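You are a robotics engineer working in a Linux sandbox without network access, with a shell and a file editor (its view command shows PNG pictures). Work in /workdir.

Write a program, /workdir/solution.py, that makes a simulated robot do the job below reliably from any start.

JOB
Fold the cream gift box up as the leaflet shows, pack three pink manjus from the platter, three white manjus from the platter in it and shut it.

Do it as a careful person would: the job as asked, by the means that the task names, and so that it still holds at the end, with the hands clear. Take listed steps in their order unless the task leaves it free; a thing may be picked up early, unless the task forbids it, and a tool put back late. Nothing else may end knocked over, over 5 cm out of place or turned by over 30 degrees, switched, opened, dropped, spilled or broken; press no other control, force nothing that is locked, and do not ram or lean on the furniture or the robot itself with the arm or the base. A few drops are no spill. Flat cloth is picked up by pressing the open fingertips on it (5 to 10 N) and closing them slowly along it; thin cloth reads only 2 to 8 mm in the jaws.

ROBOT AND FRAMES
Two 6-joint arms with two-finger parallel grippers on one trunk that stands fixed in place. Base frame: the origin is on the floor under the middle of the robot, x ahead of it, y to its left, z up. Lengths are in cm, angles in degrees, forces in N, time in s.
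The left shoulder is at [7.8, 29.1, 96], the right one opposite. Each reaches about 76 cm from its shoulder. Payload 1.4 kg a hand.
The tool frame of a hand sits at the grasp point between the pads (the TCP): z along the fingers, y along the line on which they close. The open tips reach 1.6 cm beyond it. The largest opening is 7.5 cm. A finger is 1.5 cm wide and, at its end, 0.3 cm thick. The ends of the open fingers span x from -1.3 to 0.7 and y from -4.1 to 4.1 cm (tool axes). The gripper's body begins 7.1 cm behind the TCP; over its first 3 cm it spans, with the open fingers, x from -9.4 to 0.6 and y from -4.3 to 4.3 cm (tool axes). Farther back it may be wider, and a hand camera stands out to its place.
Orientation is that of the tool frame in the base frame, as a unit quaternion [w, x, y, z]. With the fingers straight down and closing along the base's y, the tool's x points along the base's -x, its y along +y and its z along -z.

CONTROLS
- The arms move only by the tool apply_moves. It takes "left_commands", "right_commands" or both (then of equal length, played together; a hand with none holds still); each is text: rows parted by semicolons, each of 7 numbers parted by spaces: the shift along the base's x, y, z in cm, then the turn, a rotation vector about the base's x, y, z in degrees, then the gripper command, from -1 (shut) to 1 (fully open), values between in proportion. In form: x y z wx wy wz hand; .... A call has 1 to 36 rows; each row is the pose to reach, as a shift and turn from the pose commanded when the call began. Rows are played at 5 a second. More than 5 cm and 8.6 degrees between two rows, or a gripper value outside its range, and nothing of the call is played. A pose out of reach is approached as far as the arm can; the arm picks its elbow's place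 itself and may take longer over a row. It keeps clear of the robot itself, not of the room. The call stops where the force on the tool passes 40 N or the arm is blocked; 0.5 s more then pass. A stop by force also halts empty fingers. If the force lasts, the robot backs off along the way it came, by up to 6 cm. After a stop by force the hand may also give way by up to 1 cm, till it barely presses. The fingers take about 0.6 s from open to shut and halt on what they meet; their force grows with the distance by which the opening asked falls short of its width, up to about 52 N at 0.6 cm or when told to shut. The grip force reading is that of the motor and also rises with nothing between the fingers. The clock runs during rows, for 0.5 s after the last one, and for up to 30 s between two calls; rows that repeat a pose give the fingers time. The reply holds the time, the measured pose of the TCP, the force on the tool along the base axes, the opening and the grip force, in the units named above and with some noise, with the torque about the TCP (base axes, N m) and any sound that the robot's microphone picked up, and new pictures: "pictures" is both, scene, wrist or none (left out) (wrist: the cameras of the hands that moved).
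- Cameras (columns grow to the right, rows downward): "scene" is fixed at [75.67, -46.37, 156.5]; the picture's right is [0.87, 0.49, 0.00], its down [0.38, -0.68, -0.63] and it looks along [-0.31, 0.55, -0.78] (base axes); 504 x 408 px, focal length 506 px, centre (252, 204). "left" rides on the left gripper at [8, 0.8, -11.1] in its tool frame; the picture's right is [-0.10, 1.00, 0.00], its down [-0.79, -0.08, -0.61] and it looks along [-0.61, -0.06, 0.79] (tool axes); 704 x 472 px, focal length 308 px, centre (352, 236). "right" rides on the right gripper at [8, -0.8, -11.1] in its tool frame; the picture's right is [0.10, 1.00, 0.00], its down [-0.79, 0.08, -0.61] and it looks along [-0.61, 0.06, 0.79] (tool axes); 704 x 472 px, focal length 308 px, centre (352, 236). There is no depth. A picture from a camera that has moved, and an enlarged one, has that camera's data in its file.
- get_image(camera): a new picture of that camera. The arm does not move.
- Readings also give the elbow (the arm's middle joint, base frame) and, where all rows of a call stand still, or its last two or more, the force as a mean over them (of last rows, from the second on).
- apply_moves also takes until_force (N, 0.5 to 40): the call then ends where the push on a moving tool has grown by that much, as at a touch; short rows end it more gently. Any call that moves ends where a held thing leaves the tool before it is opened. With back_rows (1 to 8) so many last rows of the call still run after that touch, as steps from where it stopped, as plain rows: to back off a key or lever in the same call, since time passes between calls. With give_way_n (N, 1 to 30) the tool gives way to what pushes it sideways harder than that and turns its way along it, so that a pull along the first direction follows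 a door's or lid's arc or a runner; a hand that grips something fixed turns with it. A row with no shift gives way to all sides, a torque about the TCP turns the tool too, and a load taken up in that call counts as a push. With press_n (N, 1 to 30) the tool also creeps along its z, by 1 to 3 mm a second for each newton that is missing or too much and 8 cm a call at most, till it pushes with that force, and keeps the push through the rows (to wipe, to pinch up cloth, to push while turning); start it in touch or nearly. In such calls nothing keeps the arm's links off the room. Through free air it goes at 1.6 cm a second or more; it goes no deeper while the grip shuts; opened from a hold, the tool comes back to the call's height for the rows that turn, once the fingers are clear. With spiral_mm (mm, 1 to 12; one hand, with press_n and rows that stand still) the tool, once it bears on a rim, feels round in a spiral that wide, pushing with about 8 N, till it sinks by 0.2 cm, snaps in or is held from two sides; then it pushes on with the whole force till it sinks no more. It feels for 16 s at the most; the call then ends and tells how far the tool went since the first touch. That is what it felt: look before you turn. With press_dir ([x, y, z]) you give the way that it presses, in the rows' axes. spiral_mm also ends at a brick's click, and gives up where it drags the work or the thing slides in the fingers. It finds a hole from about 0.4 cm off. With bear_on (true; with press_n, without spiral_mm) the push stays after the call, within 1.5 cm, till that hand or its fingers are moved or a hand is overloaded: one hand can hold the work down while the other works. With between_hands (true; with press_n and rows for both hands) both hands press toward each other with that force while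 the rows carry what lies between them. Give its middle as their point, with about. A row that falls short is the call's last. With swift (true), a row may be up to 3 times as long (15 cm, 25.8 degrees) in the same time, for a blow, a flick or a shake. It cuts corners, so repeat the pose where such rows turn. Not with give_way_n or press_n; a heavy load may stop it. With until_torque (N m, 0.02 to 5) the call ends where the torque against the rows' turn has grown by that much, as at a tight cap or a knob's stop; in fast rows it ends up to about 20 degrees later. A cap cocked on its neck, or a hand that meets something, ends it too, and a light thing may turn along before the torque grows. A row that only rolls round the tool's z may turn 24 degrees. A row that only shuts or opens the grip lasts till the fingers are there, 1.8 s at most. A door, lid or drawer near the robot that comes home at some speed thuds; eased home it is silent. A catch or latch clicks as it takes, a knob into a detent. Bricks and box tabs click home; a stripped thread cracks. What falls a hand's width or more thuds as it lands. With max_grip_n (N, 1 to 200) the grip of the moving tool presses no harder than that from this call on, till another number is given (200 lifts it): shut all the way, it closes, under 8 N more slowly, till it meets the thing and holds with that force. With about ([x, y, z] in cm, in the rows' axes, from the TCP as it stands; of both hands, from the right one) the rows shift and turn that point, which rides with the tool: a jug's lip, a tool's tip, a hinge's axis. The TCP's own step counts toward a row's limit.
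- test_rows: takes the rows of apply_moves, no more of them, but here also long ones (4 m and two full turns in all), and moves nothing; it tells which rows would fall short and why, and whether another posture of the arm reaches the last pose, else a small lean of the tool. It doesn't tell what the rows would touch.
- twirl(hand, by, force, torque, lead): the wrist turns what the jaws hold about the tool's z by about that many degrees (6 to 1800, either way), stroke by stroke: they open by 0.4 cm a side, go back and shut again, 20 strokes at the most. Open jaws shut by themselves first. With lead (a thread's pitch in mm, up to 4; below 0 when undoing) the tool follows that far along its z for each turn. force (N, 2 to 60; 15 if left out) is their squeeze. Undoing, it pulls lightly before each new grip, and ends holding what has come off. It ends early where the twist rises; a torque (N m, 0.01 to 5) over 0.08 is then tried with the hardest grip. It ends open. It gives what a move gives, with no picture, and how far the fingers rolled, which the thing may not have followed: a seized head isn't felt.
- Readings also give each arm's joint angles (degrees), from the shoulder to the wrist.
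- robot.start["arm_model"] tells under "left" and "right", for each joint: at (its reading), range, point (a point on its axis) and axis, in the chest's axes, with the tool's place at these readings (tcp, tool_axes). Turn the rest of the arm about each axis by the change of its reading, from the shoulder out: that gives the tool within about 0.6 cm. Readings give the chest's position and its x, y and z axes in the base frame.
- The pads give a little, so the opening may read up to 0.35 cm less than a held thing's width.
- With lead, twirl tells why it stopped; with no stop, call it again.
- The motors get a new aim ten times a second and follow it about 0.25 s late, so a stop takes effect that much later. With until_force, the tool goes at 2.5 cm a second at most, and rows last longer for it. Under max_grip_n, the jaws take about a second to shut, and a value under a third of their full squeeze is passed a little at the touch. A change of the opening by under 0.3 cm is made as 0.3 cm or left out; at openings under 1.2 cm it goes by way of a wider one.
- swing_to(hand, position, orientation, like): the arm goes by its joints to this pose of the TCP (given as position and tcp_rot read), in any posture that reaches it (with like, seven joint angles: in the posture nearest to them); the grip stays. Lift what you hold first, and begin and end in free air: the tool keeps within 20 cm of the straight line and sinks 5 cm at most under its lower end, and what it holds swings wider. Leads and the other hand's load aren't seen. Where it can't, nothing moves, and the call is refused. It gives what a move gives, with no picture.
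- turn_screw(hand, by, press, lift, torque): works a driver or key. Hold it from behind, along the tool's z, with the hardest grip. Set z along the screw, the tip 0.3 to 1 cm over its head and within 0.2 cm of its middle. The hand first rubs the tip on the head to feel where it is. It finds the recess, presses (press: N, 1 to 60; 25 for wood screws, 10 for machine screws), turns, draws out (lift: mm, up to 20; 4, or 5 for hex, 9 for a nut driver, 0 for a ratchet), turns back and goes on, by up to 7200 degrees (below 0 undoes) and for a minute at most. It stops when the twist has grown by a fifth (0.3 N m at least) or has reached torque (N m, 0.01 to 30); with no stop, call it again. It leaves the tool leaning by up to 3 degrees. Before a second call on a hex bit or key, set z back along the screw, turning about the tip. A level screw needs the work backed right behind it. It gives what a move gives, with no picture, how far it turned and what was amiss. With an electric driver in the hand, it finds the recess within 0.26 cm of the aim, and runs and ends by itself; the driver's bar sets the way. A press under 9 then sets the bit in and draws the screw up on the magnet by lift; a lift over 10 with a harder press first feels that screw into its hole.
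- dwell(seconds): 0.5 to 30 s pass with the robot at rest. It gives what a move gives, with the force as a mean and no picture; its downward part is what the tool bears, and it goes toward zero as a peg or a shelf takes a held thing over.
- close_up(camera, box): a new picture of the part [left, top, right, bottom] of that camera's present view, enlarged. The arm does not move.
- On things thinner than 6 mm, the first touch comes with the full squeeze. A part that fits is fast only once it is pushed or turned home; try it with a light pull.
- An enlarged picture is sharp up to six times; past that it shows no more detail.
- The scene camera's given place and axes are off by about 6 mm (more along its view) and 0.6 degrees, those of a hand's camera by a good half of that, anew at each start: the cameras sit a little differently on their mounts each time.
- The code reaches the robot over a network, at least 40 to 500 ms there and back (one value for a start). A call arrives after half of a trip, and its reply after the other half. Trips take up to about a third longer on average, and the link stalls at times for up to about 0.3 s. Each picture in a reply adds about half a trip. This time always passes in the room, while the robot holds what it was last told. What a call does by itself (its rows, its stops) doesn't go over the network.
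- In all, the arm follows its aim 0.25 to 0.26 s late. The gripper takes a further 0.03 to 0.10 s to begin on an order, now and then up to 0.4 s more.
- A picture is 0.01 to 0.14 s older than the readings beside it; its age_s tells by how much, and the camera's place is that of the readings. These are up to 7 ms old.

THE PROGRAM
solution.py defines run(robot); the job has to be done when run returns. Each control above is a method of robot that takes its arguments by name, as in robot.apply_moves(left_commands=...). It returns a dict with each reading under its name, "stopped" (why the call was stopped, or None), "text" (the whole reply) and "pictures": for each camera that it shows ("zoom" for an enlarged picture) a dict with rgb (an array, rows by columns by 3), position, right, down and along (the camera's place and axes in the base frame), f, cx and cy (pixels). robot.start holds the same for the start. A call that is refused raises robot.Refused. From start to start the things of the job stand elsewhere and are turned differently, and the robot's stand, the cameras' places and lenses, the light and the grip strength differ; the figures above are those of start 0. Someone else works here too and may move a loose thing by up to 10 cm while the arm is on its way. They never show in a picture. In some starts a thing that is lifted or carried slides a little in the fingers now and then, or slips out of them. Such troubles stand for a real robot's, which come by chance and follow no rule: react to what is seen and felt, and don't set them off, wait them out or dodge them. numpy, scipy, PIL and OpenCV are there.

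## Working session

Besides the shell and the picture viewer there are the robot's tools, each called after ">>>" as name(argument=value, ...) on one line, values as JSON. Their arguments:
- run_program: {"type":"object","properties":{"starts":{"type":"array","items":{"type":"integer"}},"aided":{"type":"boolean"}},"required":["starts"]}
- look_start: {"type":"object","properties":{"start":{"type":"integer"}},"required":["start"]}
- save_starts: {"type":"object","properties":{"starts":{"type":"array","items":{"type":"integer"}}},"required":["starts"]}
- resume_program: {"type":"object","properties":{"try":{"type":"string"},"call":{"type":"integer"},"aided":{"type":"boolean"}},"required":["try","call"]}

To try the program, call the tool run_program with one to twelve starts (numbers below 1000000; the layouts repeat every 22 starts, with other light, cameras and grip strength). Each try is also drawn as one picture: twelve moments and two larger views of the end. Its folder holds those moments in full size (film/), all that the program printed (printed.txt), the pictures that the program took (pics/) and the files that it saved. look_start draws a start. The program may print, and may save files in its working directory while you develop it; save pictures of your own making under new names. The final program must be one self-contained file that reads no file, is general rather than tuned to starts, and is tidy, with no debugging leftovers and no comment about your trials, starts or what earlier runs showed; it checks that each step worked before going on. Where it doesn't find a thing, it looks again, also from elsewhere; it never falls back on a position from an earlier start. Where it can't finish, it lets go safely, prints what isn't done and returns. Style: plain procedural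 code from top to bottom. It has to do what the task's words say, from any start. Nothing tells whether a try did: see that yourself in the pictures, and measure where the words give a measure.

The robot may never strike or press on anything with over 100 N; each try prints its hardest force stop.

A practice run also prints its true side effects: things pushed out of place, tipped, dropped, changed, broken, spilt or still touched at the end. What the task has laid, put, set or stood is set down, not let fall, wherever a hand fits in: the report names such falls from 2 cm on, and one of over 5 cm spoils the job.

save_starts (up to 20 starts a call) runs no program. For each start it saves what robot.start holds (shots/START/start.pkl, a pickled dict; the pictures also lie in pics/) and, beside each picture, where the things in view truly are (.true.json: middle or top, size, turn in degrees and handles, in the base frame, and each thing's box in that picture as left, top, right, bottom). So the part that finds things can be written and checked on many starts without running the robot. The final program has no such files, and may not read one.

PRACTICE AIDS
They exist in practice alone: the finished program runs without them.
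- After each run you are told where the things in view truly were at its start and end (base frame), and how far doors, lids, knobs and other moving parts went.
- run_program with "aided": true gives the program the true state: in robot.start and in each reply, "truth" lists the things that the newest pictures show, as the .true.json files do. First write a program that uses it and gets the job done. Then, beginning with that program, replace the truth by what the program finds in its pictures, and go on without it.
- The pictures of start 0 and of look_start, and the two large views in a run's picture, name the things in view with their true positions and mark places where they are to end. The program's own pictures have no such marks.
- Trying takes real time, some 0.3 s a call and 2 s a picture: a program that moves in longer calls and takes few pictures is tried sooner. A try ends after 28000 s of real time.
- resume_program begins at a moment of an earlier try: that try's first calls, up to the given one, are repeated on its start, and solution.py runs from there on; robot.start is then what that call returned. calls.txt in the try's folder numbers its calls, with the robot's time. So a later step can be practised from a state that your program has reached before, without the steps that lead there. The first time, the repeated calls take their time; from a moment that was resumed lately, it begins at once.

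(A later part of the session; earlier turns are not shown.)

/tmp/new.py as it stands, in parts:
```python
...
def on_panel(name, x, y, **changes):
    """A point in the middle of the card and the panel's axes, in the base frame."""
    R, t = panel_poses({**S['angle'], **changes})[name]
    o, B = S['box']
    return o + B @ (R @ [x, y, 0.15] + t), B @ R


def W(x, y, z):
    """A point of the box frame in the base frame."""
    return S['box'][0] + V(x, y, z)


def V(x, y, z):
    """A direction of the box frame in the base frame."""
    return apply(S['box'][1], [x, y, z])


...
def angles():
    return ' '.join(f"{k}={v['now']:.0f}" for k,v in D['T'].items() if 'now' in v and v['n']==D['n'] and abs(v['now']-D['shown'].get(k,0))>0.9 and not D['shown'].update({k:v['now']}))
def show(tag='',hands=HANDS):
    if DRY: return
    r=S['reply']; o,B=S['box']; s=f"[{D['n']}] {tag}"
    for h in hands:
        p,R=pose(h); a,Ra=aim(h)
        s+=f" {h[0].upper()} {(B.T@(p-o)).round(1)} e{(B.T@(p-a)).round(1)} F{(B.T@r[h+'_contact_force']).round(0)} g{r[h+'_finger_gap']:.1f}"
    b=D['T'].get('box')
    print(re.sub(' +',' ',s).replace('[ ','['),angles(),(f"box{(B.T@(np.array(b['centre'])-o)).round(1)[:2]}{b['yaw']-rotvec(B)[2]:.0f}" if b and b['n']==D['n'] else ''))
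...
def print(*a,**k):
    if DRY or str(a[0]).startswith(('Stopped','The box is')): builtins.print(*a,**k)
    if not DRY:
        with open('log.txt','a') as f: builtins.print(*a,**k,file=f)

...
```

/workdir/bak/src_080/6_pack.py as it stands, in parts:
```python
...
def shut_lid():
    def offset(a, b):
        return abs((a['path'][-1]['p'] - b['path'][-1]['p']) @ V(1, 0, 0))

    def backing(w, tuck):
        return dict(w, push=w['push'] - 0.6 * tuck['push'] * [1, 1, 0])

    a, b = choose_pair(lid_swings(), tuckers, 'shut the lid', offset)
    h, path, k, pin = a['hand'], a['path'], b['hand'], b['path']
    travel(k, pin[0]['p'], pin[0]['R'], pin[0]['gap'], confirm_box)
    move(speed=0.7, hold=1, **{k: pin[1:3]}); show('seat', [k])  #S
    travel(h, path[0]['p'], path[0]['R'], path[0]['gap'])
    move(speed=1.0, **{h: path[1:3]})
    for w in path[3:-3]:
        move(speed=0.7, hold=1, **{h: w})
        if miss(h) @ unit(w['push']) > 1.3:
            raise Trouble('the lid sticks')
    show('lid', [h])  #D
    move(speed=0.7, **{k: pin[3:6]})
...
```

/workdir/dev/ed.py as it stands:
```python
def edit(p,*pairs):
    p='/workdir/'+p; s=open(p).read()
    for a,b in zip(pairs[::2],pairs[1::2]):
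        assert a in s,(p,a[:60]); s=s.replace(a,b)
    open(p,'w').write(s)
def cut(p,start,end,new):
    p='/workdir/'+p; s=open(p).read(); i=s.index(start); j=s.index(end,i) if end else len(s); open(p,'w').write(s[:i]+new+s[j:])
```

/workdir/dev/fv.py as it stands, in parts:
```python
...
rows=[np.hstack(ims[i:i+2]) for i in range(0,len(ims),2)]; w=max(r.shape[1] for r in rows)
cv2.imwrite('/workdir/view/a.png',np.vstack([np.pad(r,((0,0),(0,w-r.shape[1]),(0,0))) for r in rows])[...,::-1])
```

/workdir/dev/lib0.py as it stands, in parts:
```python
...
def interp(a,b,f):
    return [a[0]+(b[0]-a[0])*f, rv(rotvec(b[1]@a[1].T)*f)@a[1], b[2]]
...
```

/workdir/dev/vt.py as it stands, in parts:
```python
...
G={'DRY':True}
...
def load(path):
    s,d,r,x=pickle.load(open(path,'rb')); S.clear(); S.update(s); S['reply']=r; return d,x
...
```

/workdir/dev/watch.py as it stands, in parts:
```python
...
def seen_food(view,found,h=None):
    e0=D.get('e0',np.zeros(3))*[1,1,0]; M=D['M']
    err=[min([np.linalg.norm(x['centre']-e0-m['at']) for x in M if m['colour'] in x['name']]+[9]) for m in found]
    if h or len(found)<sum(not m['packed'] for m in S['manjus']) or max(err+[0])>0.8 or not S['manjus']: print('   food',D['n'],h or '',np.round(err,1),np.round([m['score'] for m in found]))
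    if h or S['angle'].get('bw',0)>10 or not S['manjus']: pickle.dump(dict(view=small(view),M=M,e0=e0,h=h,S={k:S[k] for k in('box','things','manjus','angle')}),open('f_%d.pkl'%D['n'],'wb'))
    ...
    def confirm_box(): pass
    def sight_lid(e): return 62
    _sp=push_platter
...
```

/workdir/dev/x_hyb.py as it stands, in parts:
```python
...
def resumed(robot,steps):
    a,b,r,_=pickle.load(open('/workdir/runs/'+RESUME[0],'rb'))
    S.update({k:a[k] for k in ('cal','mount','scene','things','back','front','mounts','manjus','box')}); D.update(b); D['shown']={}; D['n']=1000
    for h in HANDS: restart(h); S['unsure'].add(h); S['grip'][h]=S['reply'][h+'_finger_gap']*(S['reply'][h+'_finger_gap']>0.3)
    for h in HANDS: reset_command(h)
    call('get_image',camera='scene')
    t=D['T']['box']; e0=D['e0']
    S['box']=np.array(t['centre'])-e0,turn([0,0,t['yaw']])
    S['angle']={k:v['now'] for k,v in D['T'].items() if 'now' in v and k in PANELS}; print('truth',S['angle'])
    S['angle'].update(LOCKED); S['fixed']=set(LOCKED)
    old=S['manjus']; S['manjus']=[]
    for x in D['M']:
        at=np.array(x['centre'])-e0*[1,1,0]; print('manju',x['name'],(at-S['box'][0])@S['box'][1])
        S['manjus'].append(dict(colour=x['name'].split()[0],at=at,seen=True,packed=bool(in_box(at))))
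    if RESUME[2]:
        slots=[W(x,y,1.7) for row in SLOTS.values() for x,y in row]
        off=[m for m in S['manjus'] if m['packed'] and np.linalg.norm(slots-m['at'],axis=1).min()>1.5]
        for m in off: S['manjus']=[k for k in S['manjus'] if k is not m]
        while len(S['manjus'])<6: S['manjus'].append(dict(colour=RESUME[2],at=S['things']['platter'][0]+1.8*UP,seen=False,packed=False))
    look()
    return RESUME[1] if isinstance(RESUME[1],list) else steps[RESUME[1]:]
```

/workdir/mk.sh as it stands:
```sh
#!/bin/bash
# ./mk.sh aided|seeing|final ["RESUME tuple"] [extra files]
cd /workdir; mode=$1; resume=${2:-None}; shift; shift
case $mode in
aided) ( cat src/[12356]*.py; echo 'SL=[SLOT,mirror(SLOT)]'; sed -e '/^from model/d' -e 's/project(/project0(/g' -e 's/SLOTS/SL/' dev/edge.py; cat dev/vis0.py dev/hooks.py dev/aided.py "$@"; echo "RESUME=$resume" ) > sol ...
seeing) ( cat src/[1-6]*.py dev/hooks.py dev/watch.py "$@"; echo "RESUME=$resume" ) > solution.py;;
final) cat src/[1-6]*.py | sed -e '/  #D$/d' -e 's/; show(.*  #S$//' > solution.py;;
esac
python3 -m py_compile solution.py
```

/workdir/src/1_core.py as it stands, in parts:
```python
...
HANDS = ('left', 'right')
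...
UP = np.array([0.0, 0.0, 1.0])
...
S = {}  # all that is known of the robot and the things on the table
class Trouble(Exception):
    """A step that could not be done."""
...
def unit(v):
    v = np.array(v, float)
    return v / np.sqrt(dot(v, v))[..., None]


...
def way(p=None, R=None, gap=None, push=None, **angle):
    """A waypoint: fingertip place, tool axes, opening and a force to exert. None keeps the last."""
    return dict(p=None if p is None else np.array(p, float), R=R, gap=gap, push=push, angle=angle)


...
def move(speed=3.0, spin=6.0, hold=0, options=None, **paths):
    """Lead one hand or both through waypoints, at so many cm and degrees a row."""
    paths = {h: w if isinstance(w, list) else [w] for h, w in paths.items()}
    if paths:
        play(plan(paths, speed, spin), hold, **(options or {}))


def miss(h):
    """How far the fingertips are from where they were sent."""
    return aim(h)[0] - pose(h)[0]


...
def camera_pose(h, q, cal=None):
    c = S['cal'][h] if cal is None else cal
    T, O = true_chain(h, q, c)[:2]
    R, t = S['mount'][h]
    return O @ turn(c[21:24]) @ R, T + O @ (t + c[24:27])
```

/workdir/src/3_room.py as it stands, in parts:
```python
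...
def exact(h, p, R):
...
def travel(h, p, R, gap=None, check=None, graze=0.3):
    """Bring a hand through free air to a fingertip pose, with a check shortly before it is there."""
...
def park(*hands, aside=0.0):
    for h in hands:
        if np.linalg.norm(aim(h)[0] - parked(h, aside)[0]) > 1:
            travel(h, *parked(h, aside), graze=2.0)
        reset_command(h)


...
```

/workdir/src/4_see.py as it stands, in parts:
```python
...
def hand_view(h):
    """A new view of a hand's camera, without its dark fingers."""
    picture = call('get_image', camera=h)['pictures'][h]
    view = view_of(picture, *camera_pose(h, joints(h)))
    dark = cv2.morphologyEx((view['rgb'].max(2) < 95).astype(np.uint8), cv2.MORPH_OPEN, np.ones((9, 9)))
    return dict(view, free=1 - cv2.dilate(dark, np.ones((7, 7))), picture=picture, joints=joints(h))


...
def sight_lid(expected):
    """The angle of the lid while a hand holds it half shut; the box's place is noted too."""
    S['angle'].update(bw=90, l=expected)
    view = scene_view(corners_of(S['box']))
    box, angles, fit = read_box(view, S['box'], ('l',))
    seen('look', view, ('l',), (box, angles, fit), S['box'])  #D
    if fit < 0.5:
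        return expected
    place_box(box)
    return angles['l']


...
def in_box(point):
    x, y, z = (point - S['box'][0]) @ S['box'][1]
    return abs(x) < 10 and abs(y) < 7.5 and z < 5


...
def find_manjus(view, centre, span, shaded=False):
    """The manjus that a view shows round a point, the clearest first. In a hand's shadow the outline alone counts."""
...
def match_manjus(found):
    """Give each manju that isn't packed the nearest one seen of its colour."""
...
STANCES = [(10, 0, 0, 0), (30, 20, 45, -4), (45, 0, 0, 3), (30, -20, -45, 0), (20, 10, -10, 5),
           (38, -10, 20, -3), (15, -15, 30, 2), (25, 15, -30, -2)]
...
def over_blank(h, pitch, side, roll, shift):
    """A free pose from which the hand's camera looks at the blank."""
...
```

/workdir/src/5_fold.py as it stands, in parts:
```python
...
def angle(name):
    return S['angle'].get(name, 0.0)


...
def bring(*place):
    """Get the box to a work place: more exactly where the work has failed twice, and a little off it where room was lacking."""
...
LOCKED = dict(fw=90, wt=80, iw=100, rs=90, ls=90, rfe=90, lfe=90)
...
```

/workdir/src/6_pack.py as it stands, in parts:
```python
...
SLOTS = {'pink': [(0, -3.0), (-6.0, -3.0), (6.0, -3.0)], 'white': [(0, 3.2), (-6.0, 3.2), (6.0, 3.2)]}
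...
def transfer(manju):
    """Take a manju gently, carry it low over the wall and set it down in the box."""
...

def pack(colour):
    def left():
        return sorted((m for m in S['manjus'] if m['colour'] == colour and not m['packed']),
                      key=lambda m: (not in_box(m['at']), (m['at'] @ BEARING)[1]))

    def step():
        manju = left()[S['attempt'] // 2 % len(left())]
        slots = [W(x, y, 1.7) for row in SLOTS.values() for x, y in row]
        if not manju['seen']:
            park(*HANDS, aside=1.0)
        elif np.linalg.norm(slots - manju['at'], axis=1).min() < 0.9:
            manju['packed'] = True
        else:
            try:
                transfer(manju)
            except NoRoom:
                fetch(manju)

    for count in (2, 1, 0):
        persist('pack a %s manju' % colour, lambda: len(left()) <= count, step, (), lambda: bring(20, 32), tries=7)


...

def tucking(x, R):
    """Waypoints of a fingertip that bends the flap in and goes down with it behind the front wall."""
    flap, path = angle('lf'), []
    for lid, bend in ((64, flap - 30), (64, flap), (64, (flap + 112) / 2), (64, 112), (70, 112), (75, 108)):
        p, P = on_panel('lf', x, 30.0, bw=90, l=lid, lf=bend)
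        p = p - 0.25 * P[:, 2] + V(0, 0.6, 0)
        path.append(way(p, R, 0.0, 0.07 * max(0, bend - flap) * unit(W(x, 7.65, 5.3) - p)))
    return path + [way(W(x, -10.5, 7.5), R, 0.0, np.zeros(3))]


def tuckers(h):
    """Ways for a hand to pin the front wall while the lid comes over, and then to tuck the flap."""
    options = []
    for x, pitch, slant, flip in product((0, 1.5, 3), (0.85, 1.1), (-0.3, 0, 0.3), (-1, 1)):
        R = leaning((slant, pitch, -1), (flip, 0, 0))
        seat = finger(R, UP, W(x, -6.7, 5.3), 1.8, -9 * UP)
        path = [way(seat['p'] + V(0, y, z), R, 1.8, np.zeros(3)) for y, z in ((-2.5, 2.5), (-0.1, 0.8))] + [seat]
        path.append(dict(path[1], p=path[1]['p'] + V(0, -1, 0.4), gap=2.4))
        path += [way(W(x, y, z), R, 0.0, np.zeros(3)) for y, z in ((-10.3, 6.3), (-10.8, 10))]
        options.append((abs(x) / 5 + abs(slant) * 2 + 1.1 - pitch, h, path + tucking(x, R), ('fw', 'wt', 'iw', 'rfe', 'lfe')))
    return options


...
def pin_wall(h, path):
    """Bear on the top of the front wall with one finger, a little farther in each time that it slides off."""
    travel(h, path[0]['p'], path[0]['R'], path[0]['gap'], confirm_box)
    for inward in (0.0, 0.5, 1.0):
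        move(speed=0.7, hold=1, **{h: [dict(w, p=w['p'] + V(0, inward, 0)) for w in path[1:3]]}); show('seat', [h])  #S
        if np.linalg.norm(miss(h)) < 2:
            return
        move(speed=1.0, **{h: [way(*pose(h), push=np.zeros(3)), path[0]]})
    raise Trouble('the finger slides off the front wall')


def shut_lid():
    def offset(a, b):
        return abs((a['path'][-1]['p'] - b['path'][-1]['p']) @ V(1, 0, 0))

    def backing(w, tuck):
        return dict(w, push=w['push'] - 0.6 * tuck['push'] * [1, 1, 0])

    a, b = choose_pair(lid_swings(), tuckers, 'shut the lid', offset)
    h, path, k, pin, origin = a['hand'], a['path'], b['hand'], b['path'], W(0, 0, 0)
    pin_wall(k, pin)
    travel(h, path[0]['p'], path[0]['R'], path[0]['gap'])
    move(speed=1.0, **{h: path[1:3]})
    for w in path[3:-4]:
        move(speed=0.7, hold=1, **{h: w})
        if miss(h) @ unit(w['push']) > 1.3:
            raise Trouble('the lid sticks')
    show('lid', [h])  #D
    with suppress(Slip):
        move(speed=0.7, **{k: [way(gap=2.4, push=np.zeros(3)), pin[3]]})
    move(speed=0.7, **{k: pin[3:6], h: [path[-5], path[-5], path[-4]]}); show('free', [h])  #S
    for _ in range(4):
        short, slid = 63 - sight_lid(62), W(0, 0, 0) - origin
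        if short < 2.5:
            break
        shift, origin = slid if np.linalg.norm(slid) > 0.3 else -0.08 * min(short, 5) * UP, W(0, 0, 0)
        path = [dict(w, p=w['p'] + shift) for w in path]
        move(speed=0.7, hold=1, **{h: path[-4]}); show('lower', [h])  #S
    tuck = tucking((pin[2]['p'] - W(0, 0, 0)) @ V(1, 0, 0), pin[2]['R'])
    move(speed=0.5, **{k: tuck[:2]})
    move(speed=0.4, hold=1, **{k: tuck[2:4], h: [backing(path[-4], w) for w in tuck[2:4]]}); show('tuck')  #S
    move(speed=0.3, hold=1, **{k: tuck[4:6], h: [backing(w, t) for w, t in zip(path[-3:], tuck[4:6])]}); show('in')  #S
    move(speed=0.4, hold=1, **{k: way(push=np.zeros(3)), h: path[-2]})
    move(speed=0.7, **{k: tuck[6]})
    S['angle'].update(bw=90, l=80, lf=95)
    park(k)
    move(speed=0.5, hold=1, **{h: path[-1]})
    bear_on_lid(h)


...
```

```bash
cd /workdir; for d in runs/08[2-9]_start35 runs/090_start30; do [ -f $d/log.txt ] || continue; echo "$d"; sed -n '/> shut the lid/,$p' $d/log.txt | grep -E '\] (seat|lid|free|lower|tuck|in) |look' | sed -E 's/ R \[[^]]*\] e\[[^]]*\] F\[[^]]*\] g[0-9.]+//g; s/ F\[[^]]*\] g[0-9.]+//g; s/(r|l)(f|b)e[=0-9\/]+ ?//g; s/(rs|ls|fw|wt|iw|rlw|llw)[=0-9\/]+ ?//g' | head -11 | cut -c1-130; done
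```

```text
runs/082_start35
[524] seat  box[1.2 0.6]0
[540] lid L [-0.2 5.6 6.4] e[-0.2 0.7 0.2] bw=90 l=57 box[1.3 0.2]0
[543] tuck L [-0.2 4.7 6.7] e[-0.2 -0.4 0.5] l=51 lf=109 box[ 1.2 -0.9]0
[544] in L [-0.3 4.4 6. ] e[-0.3 -0.3 0.5] l=65 lf=106 box[ 1.2 -0.9]0
 = [554] look u19.5 v30.0 -46 q0.76 e[-0.1 -0.1] -0 bw51 l52 lf52
 = [563] look u19.5 v31.6 -45 q0.77 e[-0. -0.1] 0
[568] seat  box[1.2 0.8]0
 = [583] look u19.5 v31.8 -45 q0.79 e[-0.1 -0.1] 0 bw51 l53 lf47/52
[588] seat box[1.1 0.7]0
 = [603] look u19.5 v31.9 -45 q0.77 e[-0. -0.1] 0 bw51 l52 lf52
[608] seat  box[1.2 0.7]0
runs/087_start35
[524] seat box[1.2 0.6]0
[540] lid L [-0.1 5.6 6.3] e[-0.1 0.7 0.2] bw=90 l=57 lf=63 box[1.2 0.2]0
 = [541] look u19.3 v32.0 -47 q0.48 e[-0.3 -0.5] 1 bw90 l60/57 lf64
[542] lower L [-0. 5.7 6.3] e[-0.1 0.8 0.3]  box[1.2 0.3]1
 = [543] look u19.3 v31.7 -46 q0.59 e[-0. -0.2] 0 bw90 l59 lf63
[544] lower L [-0. 6. 6.2] e[-0.1 0.9 0.5]  box[1.3 0.6]0
 = [545] look u19.3 v31.7 -46 q0.69 e[ 0. -0.2] 0 bw90 l59 lf64
[546] lower L [0. 6.1 6.2] e[-0. 1. 0.7]  box[1.3 0.7]0
 = [558] look u18.7 v30.6 -42 q0.78 e[ 0. -0.1] -0 bw45 l32 lf58
 = [567] look u19.4 v31.8 -45 q0.79 e[-0. -0.] -0
 = [569] look u19.4 v31.8 -45 q0.80 e[-0. -0.1] -0 bw46 l30 lf59
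runs/088_start35
[524] seat box[1.2 0.7]0
[540] lid L [0. 5.6 6.4] e[0. 0.7 0.2] bw=90 l=57 lf=63 box[1.2 0.2]0
[542] free L [0. 5.3 6.5] e[0. 0.5 0.3] lf=58 box[ 1.2 -0.1]0
 = [543] look u19.4 v31.4 -46 q0.65 e[-0.1 -0.1] -0 l56 lf60
[544] lower L [-0. 5.8 6. ] e[-0. 0.1 0.3] l=60 box[1.2 0.6]-0
 = [545] look u19.4 v31.2 -46 q0.67 e[ 0. -0.2] -0 l59 lf61/58
[546] lower L [0. 5.7 5.7] e[-0. -0.1 0.3] l=63 box[1.3 0.7]-0
 = [547] look u19.4 v31.3 -46 q0.67 e[ 0. -0.2] 0 l63 lf60
[549] tuck L [-0.2 5.2 5.3] e[-0.2 -0.6 -0.1] bw=86 l=77 lf=98 box[1.3 1. ]0
[550] in L [-0.4 5. 4.5] e[-0.4 -0.4 -0.2] bw=87 l=89 lf=90 box[1.3 1.2]1
 = [560] look u19.5 v31.8 -45 q0.71 e[-0. -0.1] 0 bw88 l95 lf99
runs/089_start35
[568] seat bw=51 box[1.1 0.8]0
[577] lid L [1.5 5.6 6. ] e[-0. 0.7 -0.2] bw=90 l=64 lf=63 box[1.1 0.8]0
[579] free L [1.5 5.3 5.9] e[0. 0.4 -0.3] lf=62 box[1.1 0.8]0
 = [580] look u19.4 v31.8 -45 q0.71 e[-0.1 -0.1] -0 l64 lf64
[582] tuck L [1.5 4.9 5.8] e[-0. 0.1 -0.4] bw=85 l=73 lf=114 box[1.2 0.6]-0
[583] in L [1.4 4.3 5.1] e[-0.1 -0. -0.4] bw=89 l=81 lf=111 box[1.2 0.6]-0
 = [593] look u19.3 v31.7 -45 q0.63 e[ 0.1 -0.2] 0 bw88 l95 lf94
 = [595] look u19.5 v31.7 -45 q0.73 e[-0.1 -0. ] 0 bw88 l93 lf96
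runs/090_start30
[460] seat box[-0.6 -0.1]0
[476] lid L [1.7 5.5 6.5] e[0.2 0.4 0. ] bw=90 l=57 box[-0.6 -0.1]0
[478] free L [1.7 5.2 6.1] e[0.2 0.3 -0. ] l=63 box[-0.7 -0.3]0
 = [479] look u19.5 v31.7 -43 q0.69 e[-0. -0.] -0 l63
[481] tuck L [1.7 4.9 6.1] e[0. 0.1 -0.1] bw=89 l=67 lf=116 box[-0.6 -0.4]-0
[482] in L [1.7 4.4 5.3] e[0. 0. -0.3] bw=90 l=79 lf=110 box[-0.6 -0.4]-0
 = [492] look u19.5 v31.6 -43 q0.80 e[-0.1 -0.1] -0 bw88 l92 lf117
```

```bash
cd /workdir/dev; cat > /tmp/e.py <<'E'
from ed import *
edit('src/6_pack.py',
'''def tucking(x, R):
    """Waypoints of a fingertip that bends the flap in and goes down with it behind the front wall."""
    flap, path = angle('lf'), []
    for lid, bend in ((64, flap - 30), (64, flap), (64, (flap + 112) / 2), (64, 112), (70, 112), (75, 108)):
        p, P = on_panel('lf', x, 30.0, bw=90, l=lid, lf=bend)
''','''def tucking(x, R, held=64):
    """Waypoints of a fingertip that comes over the flap, bends it in and goes down with it behind the front wall."""
    flap = np.clip(angle('lf'), 40, 70)
    flatness = np.interp(flap, [40, 56], [1, 0])
    path = [way(W(x, -10.8, 10 + 1.5 * flatness), R, 0.0, np.zeros(3))]
    for lid, bend in ((held, flap - 30), (held, flap), (held, (flap + 112) / 2), (64, 112), (70, 112), (75, 108)):
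        p, P = on_panel('lf', x, 30.0 + 0.7 * flatness * (bend < 100), bw=90, l=lid, lf=bend)
''',
'''        path += [way(W(x, y, z), R, 0.0, np.zeros(3)) for y, z in ((-10.3, 6.3), (-10.8, 10))]
''','''        path.append(way(W(x, -10.3, 6.3), R, 0.0, np.zeros(3)))
''',
'''    """Bear on the top of the front wall with one finger, a little farther in each time that it slides off."""
    travel(h, path[0]['p'], path[0]['R'], path[0]['gap'], confirm_box)
    for inward in (0.0, 0.5, 1.0):
        move(speed=0.7, hold=1, **{h: [dict(w, p=w['p'] + V(0, inward, 0)) for w in path[1:3]]}); show('seat', [h])  #S
        if np.linalg.norm(miss(h)) < 2:
            return
''','''    """Bear on the top of the front wall with one finger, a little farther in each time that it slides off. Returns its seat."""
    travel(h, path[0]['p'], path[0]['R'], path[0]['gap'], confirm_box)
    for inward in (0.0, 0.5, 1.0):
        above, seat = [dict(w, p=w['p'] + V(0, inward, 0)) for w in path[1:3]]
        move(speed=0.7, hold=1, **{h: [above, seat]}); show('seat', [h])  #S
        if np.linalg.norm(miss(h)) < 2:
            return seat
''',
'''def shut_lid():
''','''def trim_lid(h, path, least, most):
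    """Lower or raise a path that the hand stands at the beginning of, till the lid is seen between two angles.

    Returns the path and the lid's angle."""
    middle = (least + most) / 2
    lid = sight_lid(middle)
    for _ in range(3):
        if least < lid < most:
            break
        path = [dict(w, p=w['p'] + 0.08 * np.clip(lid - middle, -5, 5) * UP) for w in path]
        move(speed=0.7, hold=1, **{h: path[0]}); show('trim', [h])  #S
        lid = sight_lid(middle)
    return path, lid


def shut_lid():
''',
'''    h, path, k, pin, origin = a['hand'], a['path'], b['hand'], b['path'], W(0, 0, 0)
    pin_wall(k, pin)
''','''    h, path, k, pin = a['hand'], a['path'], b['hand'], b['path']
    seat = pin_wall(k, pin)
''',
'''        move(speed=0.7, hold=1, **{h: w})
        if miss(h) @ unit(w['push']) > 1.3:
''','''        try:
            move(speed=0.7, hold=1, **{h: w})
        except Slip:
            move(speed=0.7, hold=1, **{h: w, k: seat}); show('reseat')  #S
        if miss(h) @ unit(w['push']) > 1.3:
''',
'''    for _ in range(4):
        short, slid = 63 - sight_lid(62), W(0, 0, 0) - origin
        if short < 2.5:
            break
        shift, origin = slid if np.linalg.norm(slid) > 0.3 else -0.08 * min(short, 5) * UP, W(0, 0, 0)
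        path = [dict(w, p=w['p'] + shift) for w in path]
        move(speed=0.7, hold=1, **{h: path[-4]}); show('lower', [h])  #S
    tuck = tucking((pin[2]['p'] - W(0, 0, 0)) @ V(1, 0, 0), pin[2]['R'])
    move(speed=0.5, **{k: tuck[:2]})
    move(speed=0.4, hold=1, **{k: tuck[2:4], h: [backing(path[-4], w) for w in tuck[2:4]]}); show('tuck')  #S
    move(speed=0.3, hold=1, **{k: tuck[4:6], h: [backing(w, t) for w, t in zip(path[-3:], tuck[4:6])]}); show('in')  #S
    move(speed=0.4, hold=1, **{k: way(push=np.zeros(3)), h: path[-2]})
    move(speed=0.7, **{k: tuck[6]})
''','''    path, lid = trim_lid(h, path[-4:], 60, 66)
    tuck = tucking((pin[2]['p'] - W(0, 0, 0)) @ V(1, 0, 0), pin[2]['R'], np.clip(lid, 57, 69))
    move(speed=0.5, **{k: tuck[:3]}); show('touch')  #S
    move(speed=0.4, hold=1, **{k: tuck[3:5], h: [backing(path[0], w) for w in tuck[3:5]]}); show('tuck')  #S
    move(speed=0.3, hold=1, **{k: tuck[5:7], h: [backing(w, t) for w, t in zip(path[1:], tuck[5:7])]}); show('in')  #S
    move(speed=0.4, hold=1, **{k: way(push=np.zeros(3)), h: path[2]}); show('eased')  #S
    S['angle']['lf'] = 100
    path = trim_lid(h, path[2:], 73, 93)[0]
    move(speed=0.7, **{k: tuck[7]})
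''')
edit('src/4_see.py',
'''    """The angle of the lid while a hand holds it half shut; the box's place is noted too."""''',
'''    """The angle of the lid, as on an upright back wall, while a hand holds it; the box's place is noted too."""''',
'''    return angles['l']
''','''    return angles['bw'] + angles['l'] - 90
''')
E
PYTHONPATH=. python3 /tmp/e.py; cd ..; sed -i "s/def sight_lid(e): return 62/def sight_lid(e): return e/" dev/watch.py
python3 - <<'E'
s=open('/workdir/dev/x_hyb.py').read()
s=s.replace("    S['angle'].update(LOCKED); S['fixed']","    S['angle'].update(LOCKED,**{k:86 for k in('rbe','lbe') if S['angle'].get(k,0)<30}); S['fixed']")
open('/workdir/dev/x_hyb.py','w').write(s)
E
cat > dev/x_flat.py <<'E'

# first attempt: the finger goes under the flap on purpose; then shut three times, opening nothing
_persist=persist
def persist(what,done,step,creases,place=None,tries=7): _persist(what,done,step,creases,place,4 if what=='shut the lid' else tries)
_tucking=tucking
def tucking(x,R,held=None):
    if held is None: return _tucking(x,R)
    p=_tucking(x,R,held)
    if S['attempt']==0:
        for i,(y,z) in enumerate(((-10.8,8.3),(-9,8.3),(-8,8.3),(-6.5,8.4))): p[i]=dict(p[i],p=W(x,y,z))
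    return p
E
./mk.sh seeing "('111_start129/state_49.pkl',7,None)" dev/x_hyb.py dev/x_flat.py
```

```text
(no output)
```

>>> resume_program(try="110_start129", call=583, aided=true)

```text
start 129: the program ran to its end; ended at 1808 s after 89 calls; force stops 0; side effects: none; picture: runs/113_start129/film.png
truly, at the start (base frame, cm): cream gift box middle [42.4, 12.1, 72.1], turned -45.0 degrees; pink manju middle [57.6, -4.6, 74.2], turned -45.0 degrees; cream gift box inside top [42.5, 12.2, 72.3], turned -45.0 degrees; pink manju middle [63.1, 0.9, 74.2], turned -45.0 degrees; pink manju middle [52.1, -10.1, 74.2], turned -45.0 degrees; white manju middle [57.8, -15.8, 74.2], turned -45.0 degrees; white manju middle [63.3, -10.2, 74.2], turned -45.0 degrees; white manju middle [68.8, -4.7, 74.2], turned -45.0 degrees; cream gift box left front ear middle [26.1, 13.9, 72.1], turned to -0.0 degrees (shut 90.0, open 0.0); cream gift box inner wall middle [31.0, 0.9, 72.1], turned to -0.0 degrees (shut 90.0, open 0.0); cream gift box wall top middle [33.1, 2.9, 72.1], turned to -0.0 degrees (shut 90.0, open 0.0); cream gift box front wall middle [35.1, 4.9, 72.1], turned to -0.0 degrees (shut 90.0, open 0.0); cream gift box right front ear middle [44.0, -4.1, 72.1], turned to -0.0 degrees (shut 90.0, open 0.0); cream gift box left side middle [33.4, 21.1, 72.1], turned to 0.0 degrees (shut 90.0, open 0.0); cream gift box left back ear middle [40.6, 28.3, 72.1], turned to 0.0 degrees (shut 90.0, open 0.0); cream gift box right side middle [51.3, 3.1, 72.1], turned to 0.0 degrees (shut 90.0, open 0.0)
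truly, at the end (base frame, cm): cream gift box left lid wing middle [29.3, 15.2, 75.0], turned to 92.5 degrees (shut 90.0, open 0.0); cream gift box left side middle [28.6, 15.3, 74.7], turned to 89.7 degrees (shut 90.0, open 0.0); cream gift box back wall middle [41.2, 13.5, 74.7], turned to 87.7 degrees (shut 90.0, open 0.0); cream gift box lid middle [36.2, 8.5, 76.9], turned to 94.9 degrees (shut 90.0, open 0.0)
truly, parts that move: cream gift box left front ear turns from 90 (shut) to 0 (open) degrees: -0 at the start, -0 to -0 on the way, -0 at the end; cream gift box inner wall turns from 90 (shut) to 0 (open) degrees: -0 at the start, -0 to 96.2 on the way, 93.7 at the end; cream gift box wall top turns from 90 (shut) to 0 (open) degrees: -0 at the start, -0 to 85.4 on the way, 85.3 at the end; cream gift box front wall turns from 90 (shut) to 0 (open) degrees: -0 at the start, -0 to 90.5 on the way, 89.4 at the end; cream gift box right front ear turns from 90 (shut) to 0 (open) degrees: -0 at the start, -0 to 90.1 on the way, 89.6 at the end; cream gift box left side turns from 90 (shut) to 0 (open) degrees: 0 at the start, 0 to 90.1 on the way, 89.7 at the end; cream gift box left back ear turns from 90 (shut) to 0 (open) degrees: 0 at the start, 0 to 90.1 on the way, 89.5 at the end; cream gift box right side turns from 90 (shut) to 0 (open) degrees: 0 at the start, 0 to 89.9 on the way, 89.7 at the end
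The box is folded, packed and shut.
```

```bash
cd /workdir; sed -n '/> shut the lid/,$p' runs/113_start129/log.txt | sed -E 's/(r|l)(f|b)e[=0-9\/]+ ?//g; s/(rs|ls|fw|wt|iw|rlw|llw)[=0-9\/]+ ?//g' | cut -c1-200
```

```text
 > shut the lid l c1.0 .1 p[2. 27. 12.] z[0.6 -0.4] r c1.1 robot1.1 p[1. -10. 7.] z[-0.2 0.6] ap1.6
[1009] seat R [1.9 -8. 4.5] e[0.4 -0.6 -0.2] F[2. -5. 15.] g1.8 box[-0.1 -0.6]-0
[1025] lid L [1.7 5.5 6.4] e[0.2 0.4 -0.1] F[1. 4. 1.] g7.4 l=56 bw=90 lf=56 box[-0.1 -0.6]-0
[1027] free L [1.6 5.2 6.2] e[0.1 0.3 0. ] F[2. 2. 1.] g7.4 l=61 box[-0.1 -1. ]-0
 = [1028] look u19.0 v32.1 -45 q0.59 e[-0.1 -0.1] 0 l60 
[1029] touch L [1.7 5.4 6.2] e[0.1 0.3 0. ] F[1. 3. 1.] g7.4 R [1.6 -8.1 8.2] e[-0. -0.1 -0.1] F[0. -2. 0.] g0.0  box[-0.  -0.7]0
[1030] tuck L [1.7 5.1 6.9] e[0.1 -0. 0.7] F[-1. 4. 3.] g7.4 R [1.9 -5.6 7.7] e[0.3 -0.5 -0.9] F[-1. -3. -0.] g0.0 l=54 lf=95 box[ 0.1 -1. ]1
[1031] in L [1.7 4.8 6.4] e[0.1 0.1 0.9] F[-0. 6. 9.] g7.4 R [1.9 -6.4 5. ] e[0.3 -0.7 -1.1] F[-0. -2. -1.] g0.0 l=66 lf=94 box[ 0.2 -1.1]1
[1032] eased L [1.8 4.9 6.4] e[0.2 0.2 0.9] F[-1. 4. 9.] g7.4 R [1.8 -6.6 4.9] e[0.1 -0.9 -1.2] F[1. 0. -0.] g0.0  box[ 0.2 -1.1]1
 = [1033] look u19.2 v31.7 -44 q0.68 e[-0.1 -0.1] -0 l65 lf99/94
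[1034] trim L [1.7 5.3 6.3] e[0.2 0.2 1.2] F[-2. 4. 13.] g7.4  box[-0.  -0.7]-0
 = [1035] look u19.2 v31.7 -44 q0.73 e[-0.1 -0.1] -0 l66 lf102/94
[1036] trim L [1.7 5.3 6.3] e[0.2 0.2 1.5] F[-4. 5. 14.] g7.4  box[-0.  -0.7]-0
 = [1037] look u19.2 v31.7 -43 q0.70 e[-0.1 -0.1] -1 l65 lf102/94
[1038] trim L [1.7 5.3 6.2] e[0.2 0.2 1.9] F[-3. 5. 16.] g7.4  box[-0.  -0.6]-1
 = [1039] look u19.2 v31.7 -43 q0.69 e[-0.1 -0.1] -1 l66 lf99/94
[1043] press L [1.2 4.4 4.5] e[-0.4 -0.4 1. ] F[-2. 4. 18.] g7.4 l=87 box[ 0.  -1.7]-1
 = [1048] look u19.3 v30.6 -44 q0.76 e[-0.1 -0.1] -0 bw51 l54 lf27
   @ 1049 cpu 14 wall 231
 > move the box l c2.0 manjus0.5 p[10. -5. 7.] z[-0. 0.3] 
[1054] moved L [10.3 -2.8 3.1] e[-0.5 0.1 -0.3] F[-4. -0. -1.] g0.2 bw=51 box[0.1 0.7]-1
 = [1057] look u19.4 v31.9 -44 q0.75 e[-0.1 -0. ] -1 lf24/30
   @ 1058 cpu 16 wall 263
 > shut the lid l c0.3 .7 p[0. 13. 9.] z[0.1 -0.5] r c0.9 robot-0.0 p[-0. -10. 7.] z[-0.2 0.6] ap0.8
[1062] seat R [0.8 -7.5 3.8] e[0.8 -0.1 -0.9] F[2. -6. 18.] g1.6 box[-0.1 -0.8]-1
[1071] lid L [-0.1 5. 5.9] e[-0.1 -0.1 -0.5] F[1. 2. -0.] g7.4 l=66 bw=84 lf=30 box[ 0.1 -1.3]-2
[1073] free L [-0.2 4.8 5.8] e[-0.2 -0.1 -0.4] F[2. 1. 0.] g7.4 l=70 box[ 0.1 -1.3]-2
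 = [1074] look u19.6 v31.3 -46 q0.65 e[-0.1 -0.1] -0 bw90/85 l65/70 lf29
[1075] touch L [-0.5 5.4 5.8] e[-0.2 -0.1 -0.4] F[2. 2. 1.] g7.4 R [0.1 -8.3 10.5] e[0.1 -0.1 -0.2] F[0. 1. 1.] g0.0 lf=41 box[-0.  -0.7]-0
[1076] tuck L [-0.5 5.1 5.9] e[-0.2 -0.4 -0.3] F[0. 3. -1.] g7.5 R [0.3 -4.9 8.5] e[0.2 0.1 -0.2] F[-1. -7. 2.] g0.0 l=71 lf=114 box[ 0.  -0.5]-0
[1077] in L [-0.5 4.6 5.3] e[-0.2 -0.4 -0.2] F[2. 5. 3.] g7.4 R [0.1 -5.5 5.9] e[0. 0.1 -0.2] F[-0. -3. -1.] g0.0 l=80 bw=87 box[ 0.  -0.5]-0
[1078] eased L [-0.5 5. 5. ] e[-0.2 -0.1 -0.5] F[1. 1. 1.] g7.4 R [-0.2 -6.4 5.3] e[-0.2 -0.7 -0.8] F[0. -1. 2.] g0.0 l=84 lf=94 box[ 0.  -0.4]-0
 = [1079] look u19.6 v31.5 -45 q0.62 e[-0. -0.1] -1 l80/84 lf102/94
[1083] press L [-0.5 4.8 4.1] e[-0.3 0.2 -0.7] F[1. 2. 11.] g7.4 l=95 bw=88 lf=85 box[ 0.  -0.6]-1
 = [1088] look u19.6 v31.6 -45 q0.74 e[-0.1 -0.1] -1 bw88 l95 lf108
   @ 1089 cpu 23 wall 427
The box is folded, packed and shut.
```

```bash
cd /workdir/dev; cat > /tmp/e.py <<'E'
from ed import *
edit('src/6_pack.py',
'''    path = trim_lid(h, path[2:], 73, 93)[0]
''','''    path, lid = trim_lid(h, path[2:], 73, 93)
''',
'''    park(k)
    move(speed=0.5, hold=1, **{h: path[-1]})
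''','''    park(k)
    if lid < 70:
        raise Trouble('the flap has not gone in')
    move(speed=0.5, hold=1, **{h: path[-1]})
''')
E
PYTHONPATH=. python3 /tmp/e.py; cd ..; ls runs/110_start138/pics | grep png | tail -105 | head -22 | tr '\n' ' '; python3 - <<'E'
import cv2,glob,numpy as np
d='/workdir/runs/110_start138/pics/'
ims=[]
for n in (442,449,468,476,488,490):
    f=glob.glob(d+'%d_*.png'%n)[0]; im=cv2.imread(f); im=cv2.resize(im,(int(im.shape[1]*340/im.shape[0]),340)); im=np.pad(im,((0,0),(0,510-im.shape[1]),(0,0)))
    cv2.putText(im,f.split('/')[-1],(5,18),0,0.6,(0,0,255),2); ims.append(im)
cv2.imwrite('/workdir/view/a.png',np.vstack([np.hstack(ims[:3]),np.hstack(ims[3:])]))
E
```

```text
366_zoom.png 383_zoom.png 384_zoom.png 386_zoom.png 401_zoom.png 402_zoom.png 404_zoom.png 410_zoom.png 411_zoom.png 413_zoom.png 422_zoom.png 423_zoom.png 426_right.png 431_zoom.png 437_zoom.png 438_zoom.png 442_left.png 445_zoom.png 446_zoom.png 449_left.png 457_zoom.png 464_zoom.png 
```

View /workdir/view/a.png

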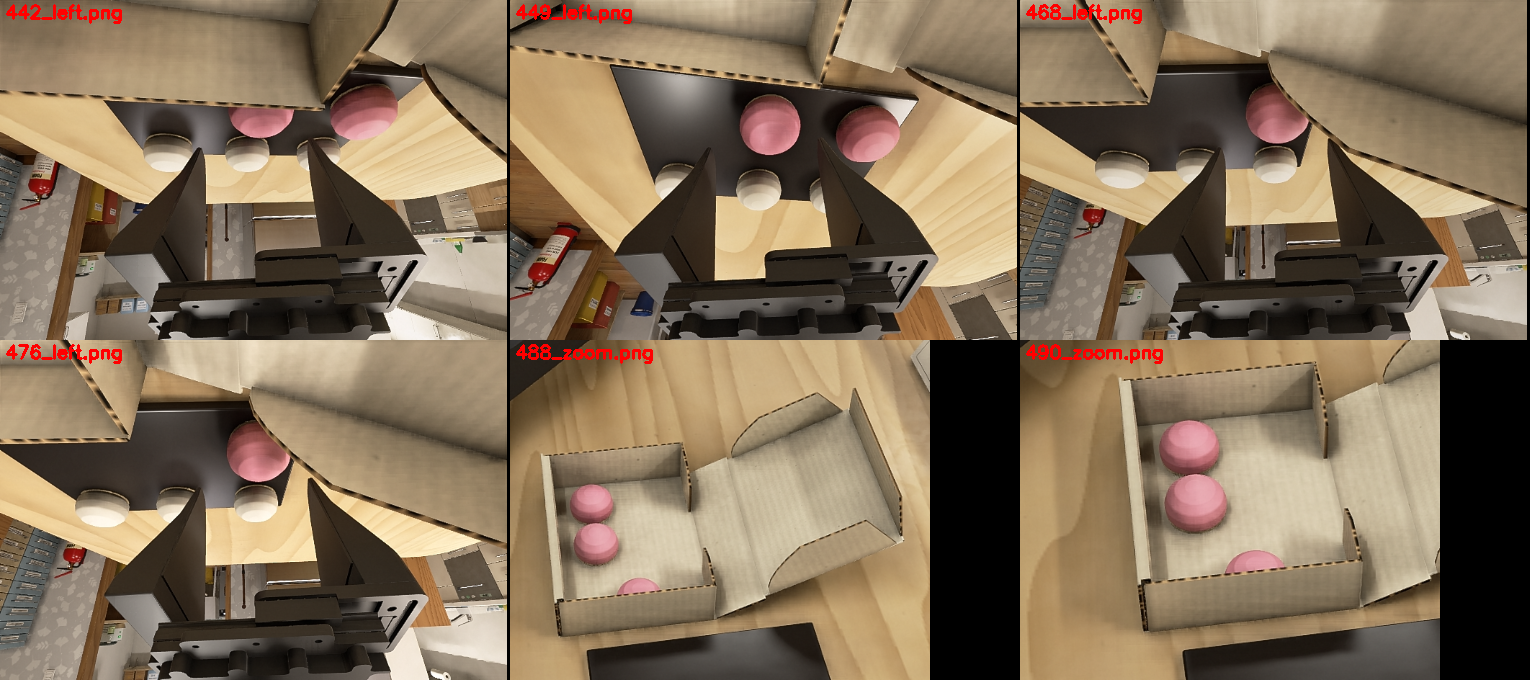

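```bash
cd /workdir/dev; cat > /tmp/stray.py <<'E'
exec(open('/workdir/dev/vt.py').read())
from multiprocessing import Pool
D,_=load('/workdir/runs/112_start129/state_1005.pkl')
S['angle']['rbe']=86
class E(Exception): pass
def dbg(w,a,b,c): raise E(a['hand'][0])
G['debug']=dbg
def test(arg):
    packed,x,y=arg
    if any(np.hypot(x-a,y-b)<4.6 for a,b in packed): return '-'
    m=dict(colour='pink' if len(packed)<3 else 'white',at=W(x,y,1.7),seen=True,packed=False)
    S['manjus']=[dict(colour='pink',at=W(a,b,1.7),seen=True,packed=True) for a,b in packed]+[m]
    if min(np.hypot(x-a,y-b) for r in SLOTS.values() for a,b in r)<0.9: return 's'
    try: transfer(m)
    except E as e: return str(e)
    except NoRoom: return '#'
sl=[(0,-3),(-6,-3),(6,-3),(0,3.2),(-6,3.2),(6,3.2)]
xs=(-3,0,2,4,5,6,7,7.7); ys=(4.9,3.5,2,0.5,-1,-2.5,-3.5,-4.4)
t=time.time()
with Pool(os.cpu_count()) as p:
    res={n:p.map(test,[(sl[:n],x,y) for y in ys for x in xs]) for n in (0,2,3,4,5)}
for j,y in enumerate(ys): print('%5.1f'%y,'   '.join(' '.join(res[n][j*len(xs):(j+1)*len(xs)]) for n in res))
print(time.time()-t,os.cpu_count())
E
OMP_NUM_THREADS=1 timeout 560 python3 /tmp/stray.py
```

```text
  4.9 r r l r r r l r   r r r r r l l r   r l l l r r l r   - - - - l r l r   - - - - l l l r
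  3.5 r s r r r s l r   l s l l r s l r   l s l r r s l r   - - - - l s l r   - - - - l s l r
  2.0 l r r r r r r r   r r r r r r r r   r l l r r r r r   - - - - l l l l   - - - - l l l r
  0.5 r r r r r r r r   r - - r r r r r   l - - - - - - -   - - - - - - - -   - - - - - - - -
 -1.0 r r r r r r r r   - - - - r r r r   - - - - - - - -   - - - - - - - -   - - - - - - - -
 -2.5 r s r r r s r r   - - - - r s r r   - - - - - - - -   - - - - - - - -   - - - - - - - -
 -3.5 r s r r r s r r   - - - - r s r r   - - - - - - - -   - - - - - - - -   - - - - - - - -
 -4.4 r r r r r r l r   - - - - r r l r   - - - - - - - -   - - - - - - - -   - - - - - - - -
83.18033289909363 2
```

```bash
cd /workdir/dev; cat > /tmp/e.py <<'E'
from ed import *
edit('src/6_pack.py',
'''def pack(colour):
''','''def look_into_box():
    """Look from above with the hands, as long as a manju is missing that the box's walls may hide from the scene camera."""
    for stance, h in product(STANCES[::4], HANDS):
        for w in () if match_manjus([]) else over_blank(h, *stance):
            travel(h, w['p'], w['R'], 7.5)
            move(hold=1, **{h: way()})
            view = hand_view(h)
            found = find_manjus(view, W(0, 0, 1.7), 12)
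            seen_food(view, found, h)  #D
            match_manjus([m for m in found if in_box(m['at'])])
            park(h)


def pack(colour):
''',
'''        manju = left()[S['attempt'] // 2 % len(left())]
        slots = [W(x, y, 1.7) for row in SLOTS.values() for x, y in row]
''','''        look_into_box()
        manju = left()[0 if in_box(left()[0]['at']) else S['attempt'] // 2 % len(left())]
        manju['tidied'] = manju.get('tidied', 0) + in_box(manju['at'])
        slots = [W(x, y, 1.7) for row in SLOTS.values() for x, y in row]
''',
'''        elif np.linalg.norm(slots - manju['at'], axis=1).min() < 0.9:
''','''        elif np.linalg.norm(slots - manju['at'], axis=1).min() < 0.9 or in_box(manju['at']) and manju['tidied'] > 4:
''',
'''lambda: bring(20, 32), tries=7)''','''lambda: bring(20, 32), tries=10)''')
E
PYTHONPATH=. python3 /tmp/e.py; cd ..; ./mk.sh seeing "('111_start138/state_46.pkl',4,'pink')" dev/x_hyb.py; cd dev; cat > /tmp/ob.py <<'E'
exec(open('/workdir/dev/vt.py').read())
D,_=load('/workdir/runs/112_start129/state_1005.pkl'); S['angle']['rbe']=86
for st,h in product(STANCES[::4],HANDS):
    for w in over_blank(h,*st):
        o,B=S['box']; q=exact(h,w['p'],w['R']); A,e=camera_pose(h,q); print(st,h,((w['p']-o)@B).round(1),((e-o)@B).round(1),(A[:,2]@B).round(2))
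E
python3 /tmp/ob.py
```

```text
(10, 0, 0, 0) left [-2.4 -2.3 10. ] [-12.4  -2.9  21.4] [ 0.74  0.03 -0.67]
(10, 0, 0, 0) right [ 0.3 -4.4 10. ] [  2.3 -14.2  21.1] [-0.16  0.73 -0.67]
(20, 10, -10, 5) left [ 0.5 -4.5 10. ] [-11.   -8.1  19.2] [ 0.82  0.23 -0.52]
(20, 10, -10, 5) right [ 7.1 -6.7 10. ] [ 10.9 -18.1  18.8] [-0.28  0.82 -0.5 ]
```

```bash
cd /workdir/dev; cat > /tmp/e.py <<'E'
from ed import *
edit('src/6_pack.py',
'''    for stance, h in product(STANCES[::4], HANDS):
        for w in () if match_manjus([]) else over_blank(h, *stance):
''','''    for shift, h in product((5, -2), HANDS):
        for w in () if match_manjus([]) else over_blank(h, 10, 0, 0, shift):
''')
E
PYTHONPATH=. python3 /tmp/e.py; sed -i 's/STANCES\[::4\]/[(10,0,0,5),(10,0,0,-2)]/' /tmp/ob.py; python3 /tmp/ob.py; cd ..; ./mk.sh seeing "('111_start138/state_46.pkl',4,'pink')" dev/x_hyb.py
```

```text
(10, 0, 0, 5) left [ 2.6 -2.3 10. ] [-7.4 -2.7 21.4] [ 0.74  0.02 -0.67]
(10, 0, 0, 5) right [ 5.1 -4.4 10. ] [  6.  -14.3  21.1] [-0.08  0.74 -0.67]
(10, 0, 0, -2) left [-4.4 -2.3 10. ] [-14.4  -3.   21.4] [ 0.74  0.04 -0.67]
(10, 0, 0, -2) right [-1.6 -4.4 10. ] [  0.8 -14.   21.1] [-0.19  0.72 -0.67]
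```

>>> resume_program(try="110_start138", call=448, aided=true)

```text
start 138: the program ran to its end; ended at 1490 s after 164 calls; force stops 0; side effects: none; picture: runs/114_start138/film.png
truly, at the start (base frame, cm): cream gift box middle [32.2, 23.3, 72.1], turned -54.0 degrees; pink manju middle [45.0, -3.0, 74.2], turned -45.0 degrees; cream gift box inside top [32.3, 23.4, 72.3], turned -54.0 degrees; pink manju middle [56.1, 8.0, 74.2], turned -45.0 degrees; pink manju middle [50.6, 2.5, 74.2], turned -45.0 degrees; white manju middle [50.7, -8.7, 74.2], turned -45.0 degrees; white manju middle [56.2, -3.2, 74.2], turned -45.0 degrees; white manju middle [61.7, 2.3, 74.2], turned -45.0 degrees; cream gift box front wall middle [23.9, 17.3, 72.1], turned to -0.0 degrees (shut 90.0, open 0.0); cream gift box back wall middle [40.5, 29.3, 72.1], turned to -0.0 degrees (shut 90.0, open 0.0); cream gift box left side middle [24.7, 33.6, 72.1], turned to 0.0 degrees (shut 90.0, open 0.0); cream gift box right side middle [39.6, 13.0, 72.1], turned to 0.0 degrees (shut 90.0, open 0.0); cream gift box wall top middle [21.5, 15.6, 72.1], turned to -0.0 degrees (shut 90.0, open 0.0); cream gift box inner wall middle [19.2, 14.0, 72.1], turned to -0.0 degrees (shut 90.0, open 0.0); cream gift box left back ear middle [33.0, 39.6, 72.1], turned to 0.0 degrees (shut 90.0, open 0.0); cream gift box left front ear middle [16.4, 27.6, 72.1], turned to -0.0 degrees (shut 90.0, open 0.0)
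truly, at the end (base frame, cm): cream gift box middle [34.9, 9.8, 72.1], turned -45.0 degrees; white manju middle [42.3, 7.5, 73.7], turned -36.0 degrees; cream gift box left side middle [27.8, 17.0, 74.7], turned to 90.7 degrees (shut 90.0, open 0.0); cream gift box back wall middle [40.4, 15.3, 74.7], turned to 87.5 degrees (shut 90.0, open 0.0); gift box leaflet middle [66.4, 48.5, 85.3], turned -44.0 degrees; cream gift box lid middle [35.4, 10.3, 77.3], turned to 92.4 degrees (shut 90.0, open 0.0); cream gift box wall top middle [29.7, 4.6, 77.3], turned to 87.6 degrees (shut 90.0, open 0.0); cream gift box lid flap middle [30.3, 5.2, 75.1], turned to 87.3 degrees (shut 90.0, open 0.0)
truly, parts that move: cream gift box front wall turns from 90 (shut) to 0 (open) degrees: -0 at the start, -0 to 90.6 on the way, 89.4 at the end; cream gift box back wall turns from 90 (shut) to 0 (open) degrees: -0 at the start, -1.1 to 90.5 on the way, 87.5 at the end; cream gift box left side turns from 90 (shut) to 0 (open) degrees: 0 at the start, 0 to 140.2 on the way, 90.7 at the end; cream gift box right side turns from 90 (shut) to 0 (open) degrees: 0 at the start, 0 to 141.3 on the way, 89.5 at the end; cream gift box wall top turns from 90 (shut) to 0 (open) degrees: -0 at the start, -0 to 89.2 on the way, 87.6 at the end; cream gift box inner wall turns from 90 (shut) to 0 (open) degrees: -0 at the start, -0 to 126.9 on the way, 91.5 at the end; cream gift box left back ear turns from 90 (shut) to 0 (open) degrees: 0 at the start, -11.6 to 153.5 on the way, 89.5 at the end; cream gift box left front ear turns from 90 (shut) to 0 (open) degrees: -0 at the start, -1.2 to 149.6 on the way, 89.6 at the end
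The box is folded, packed and shut.
```

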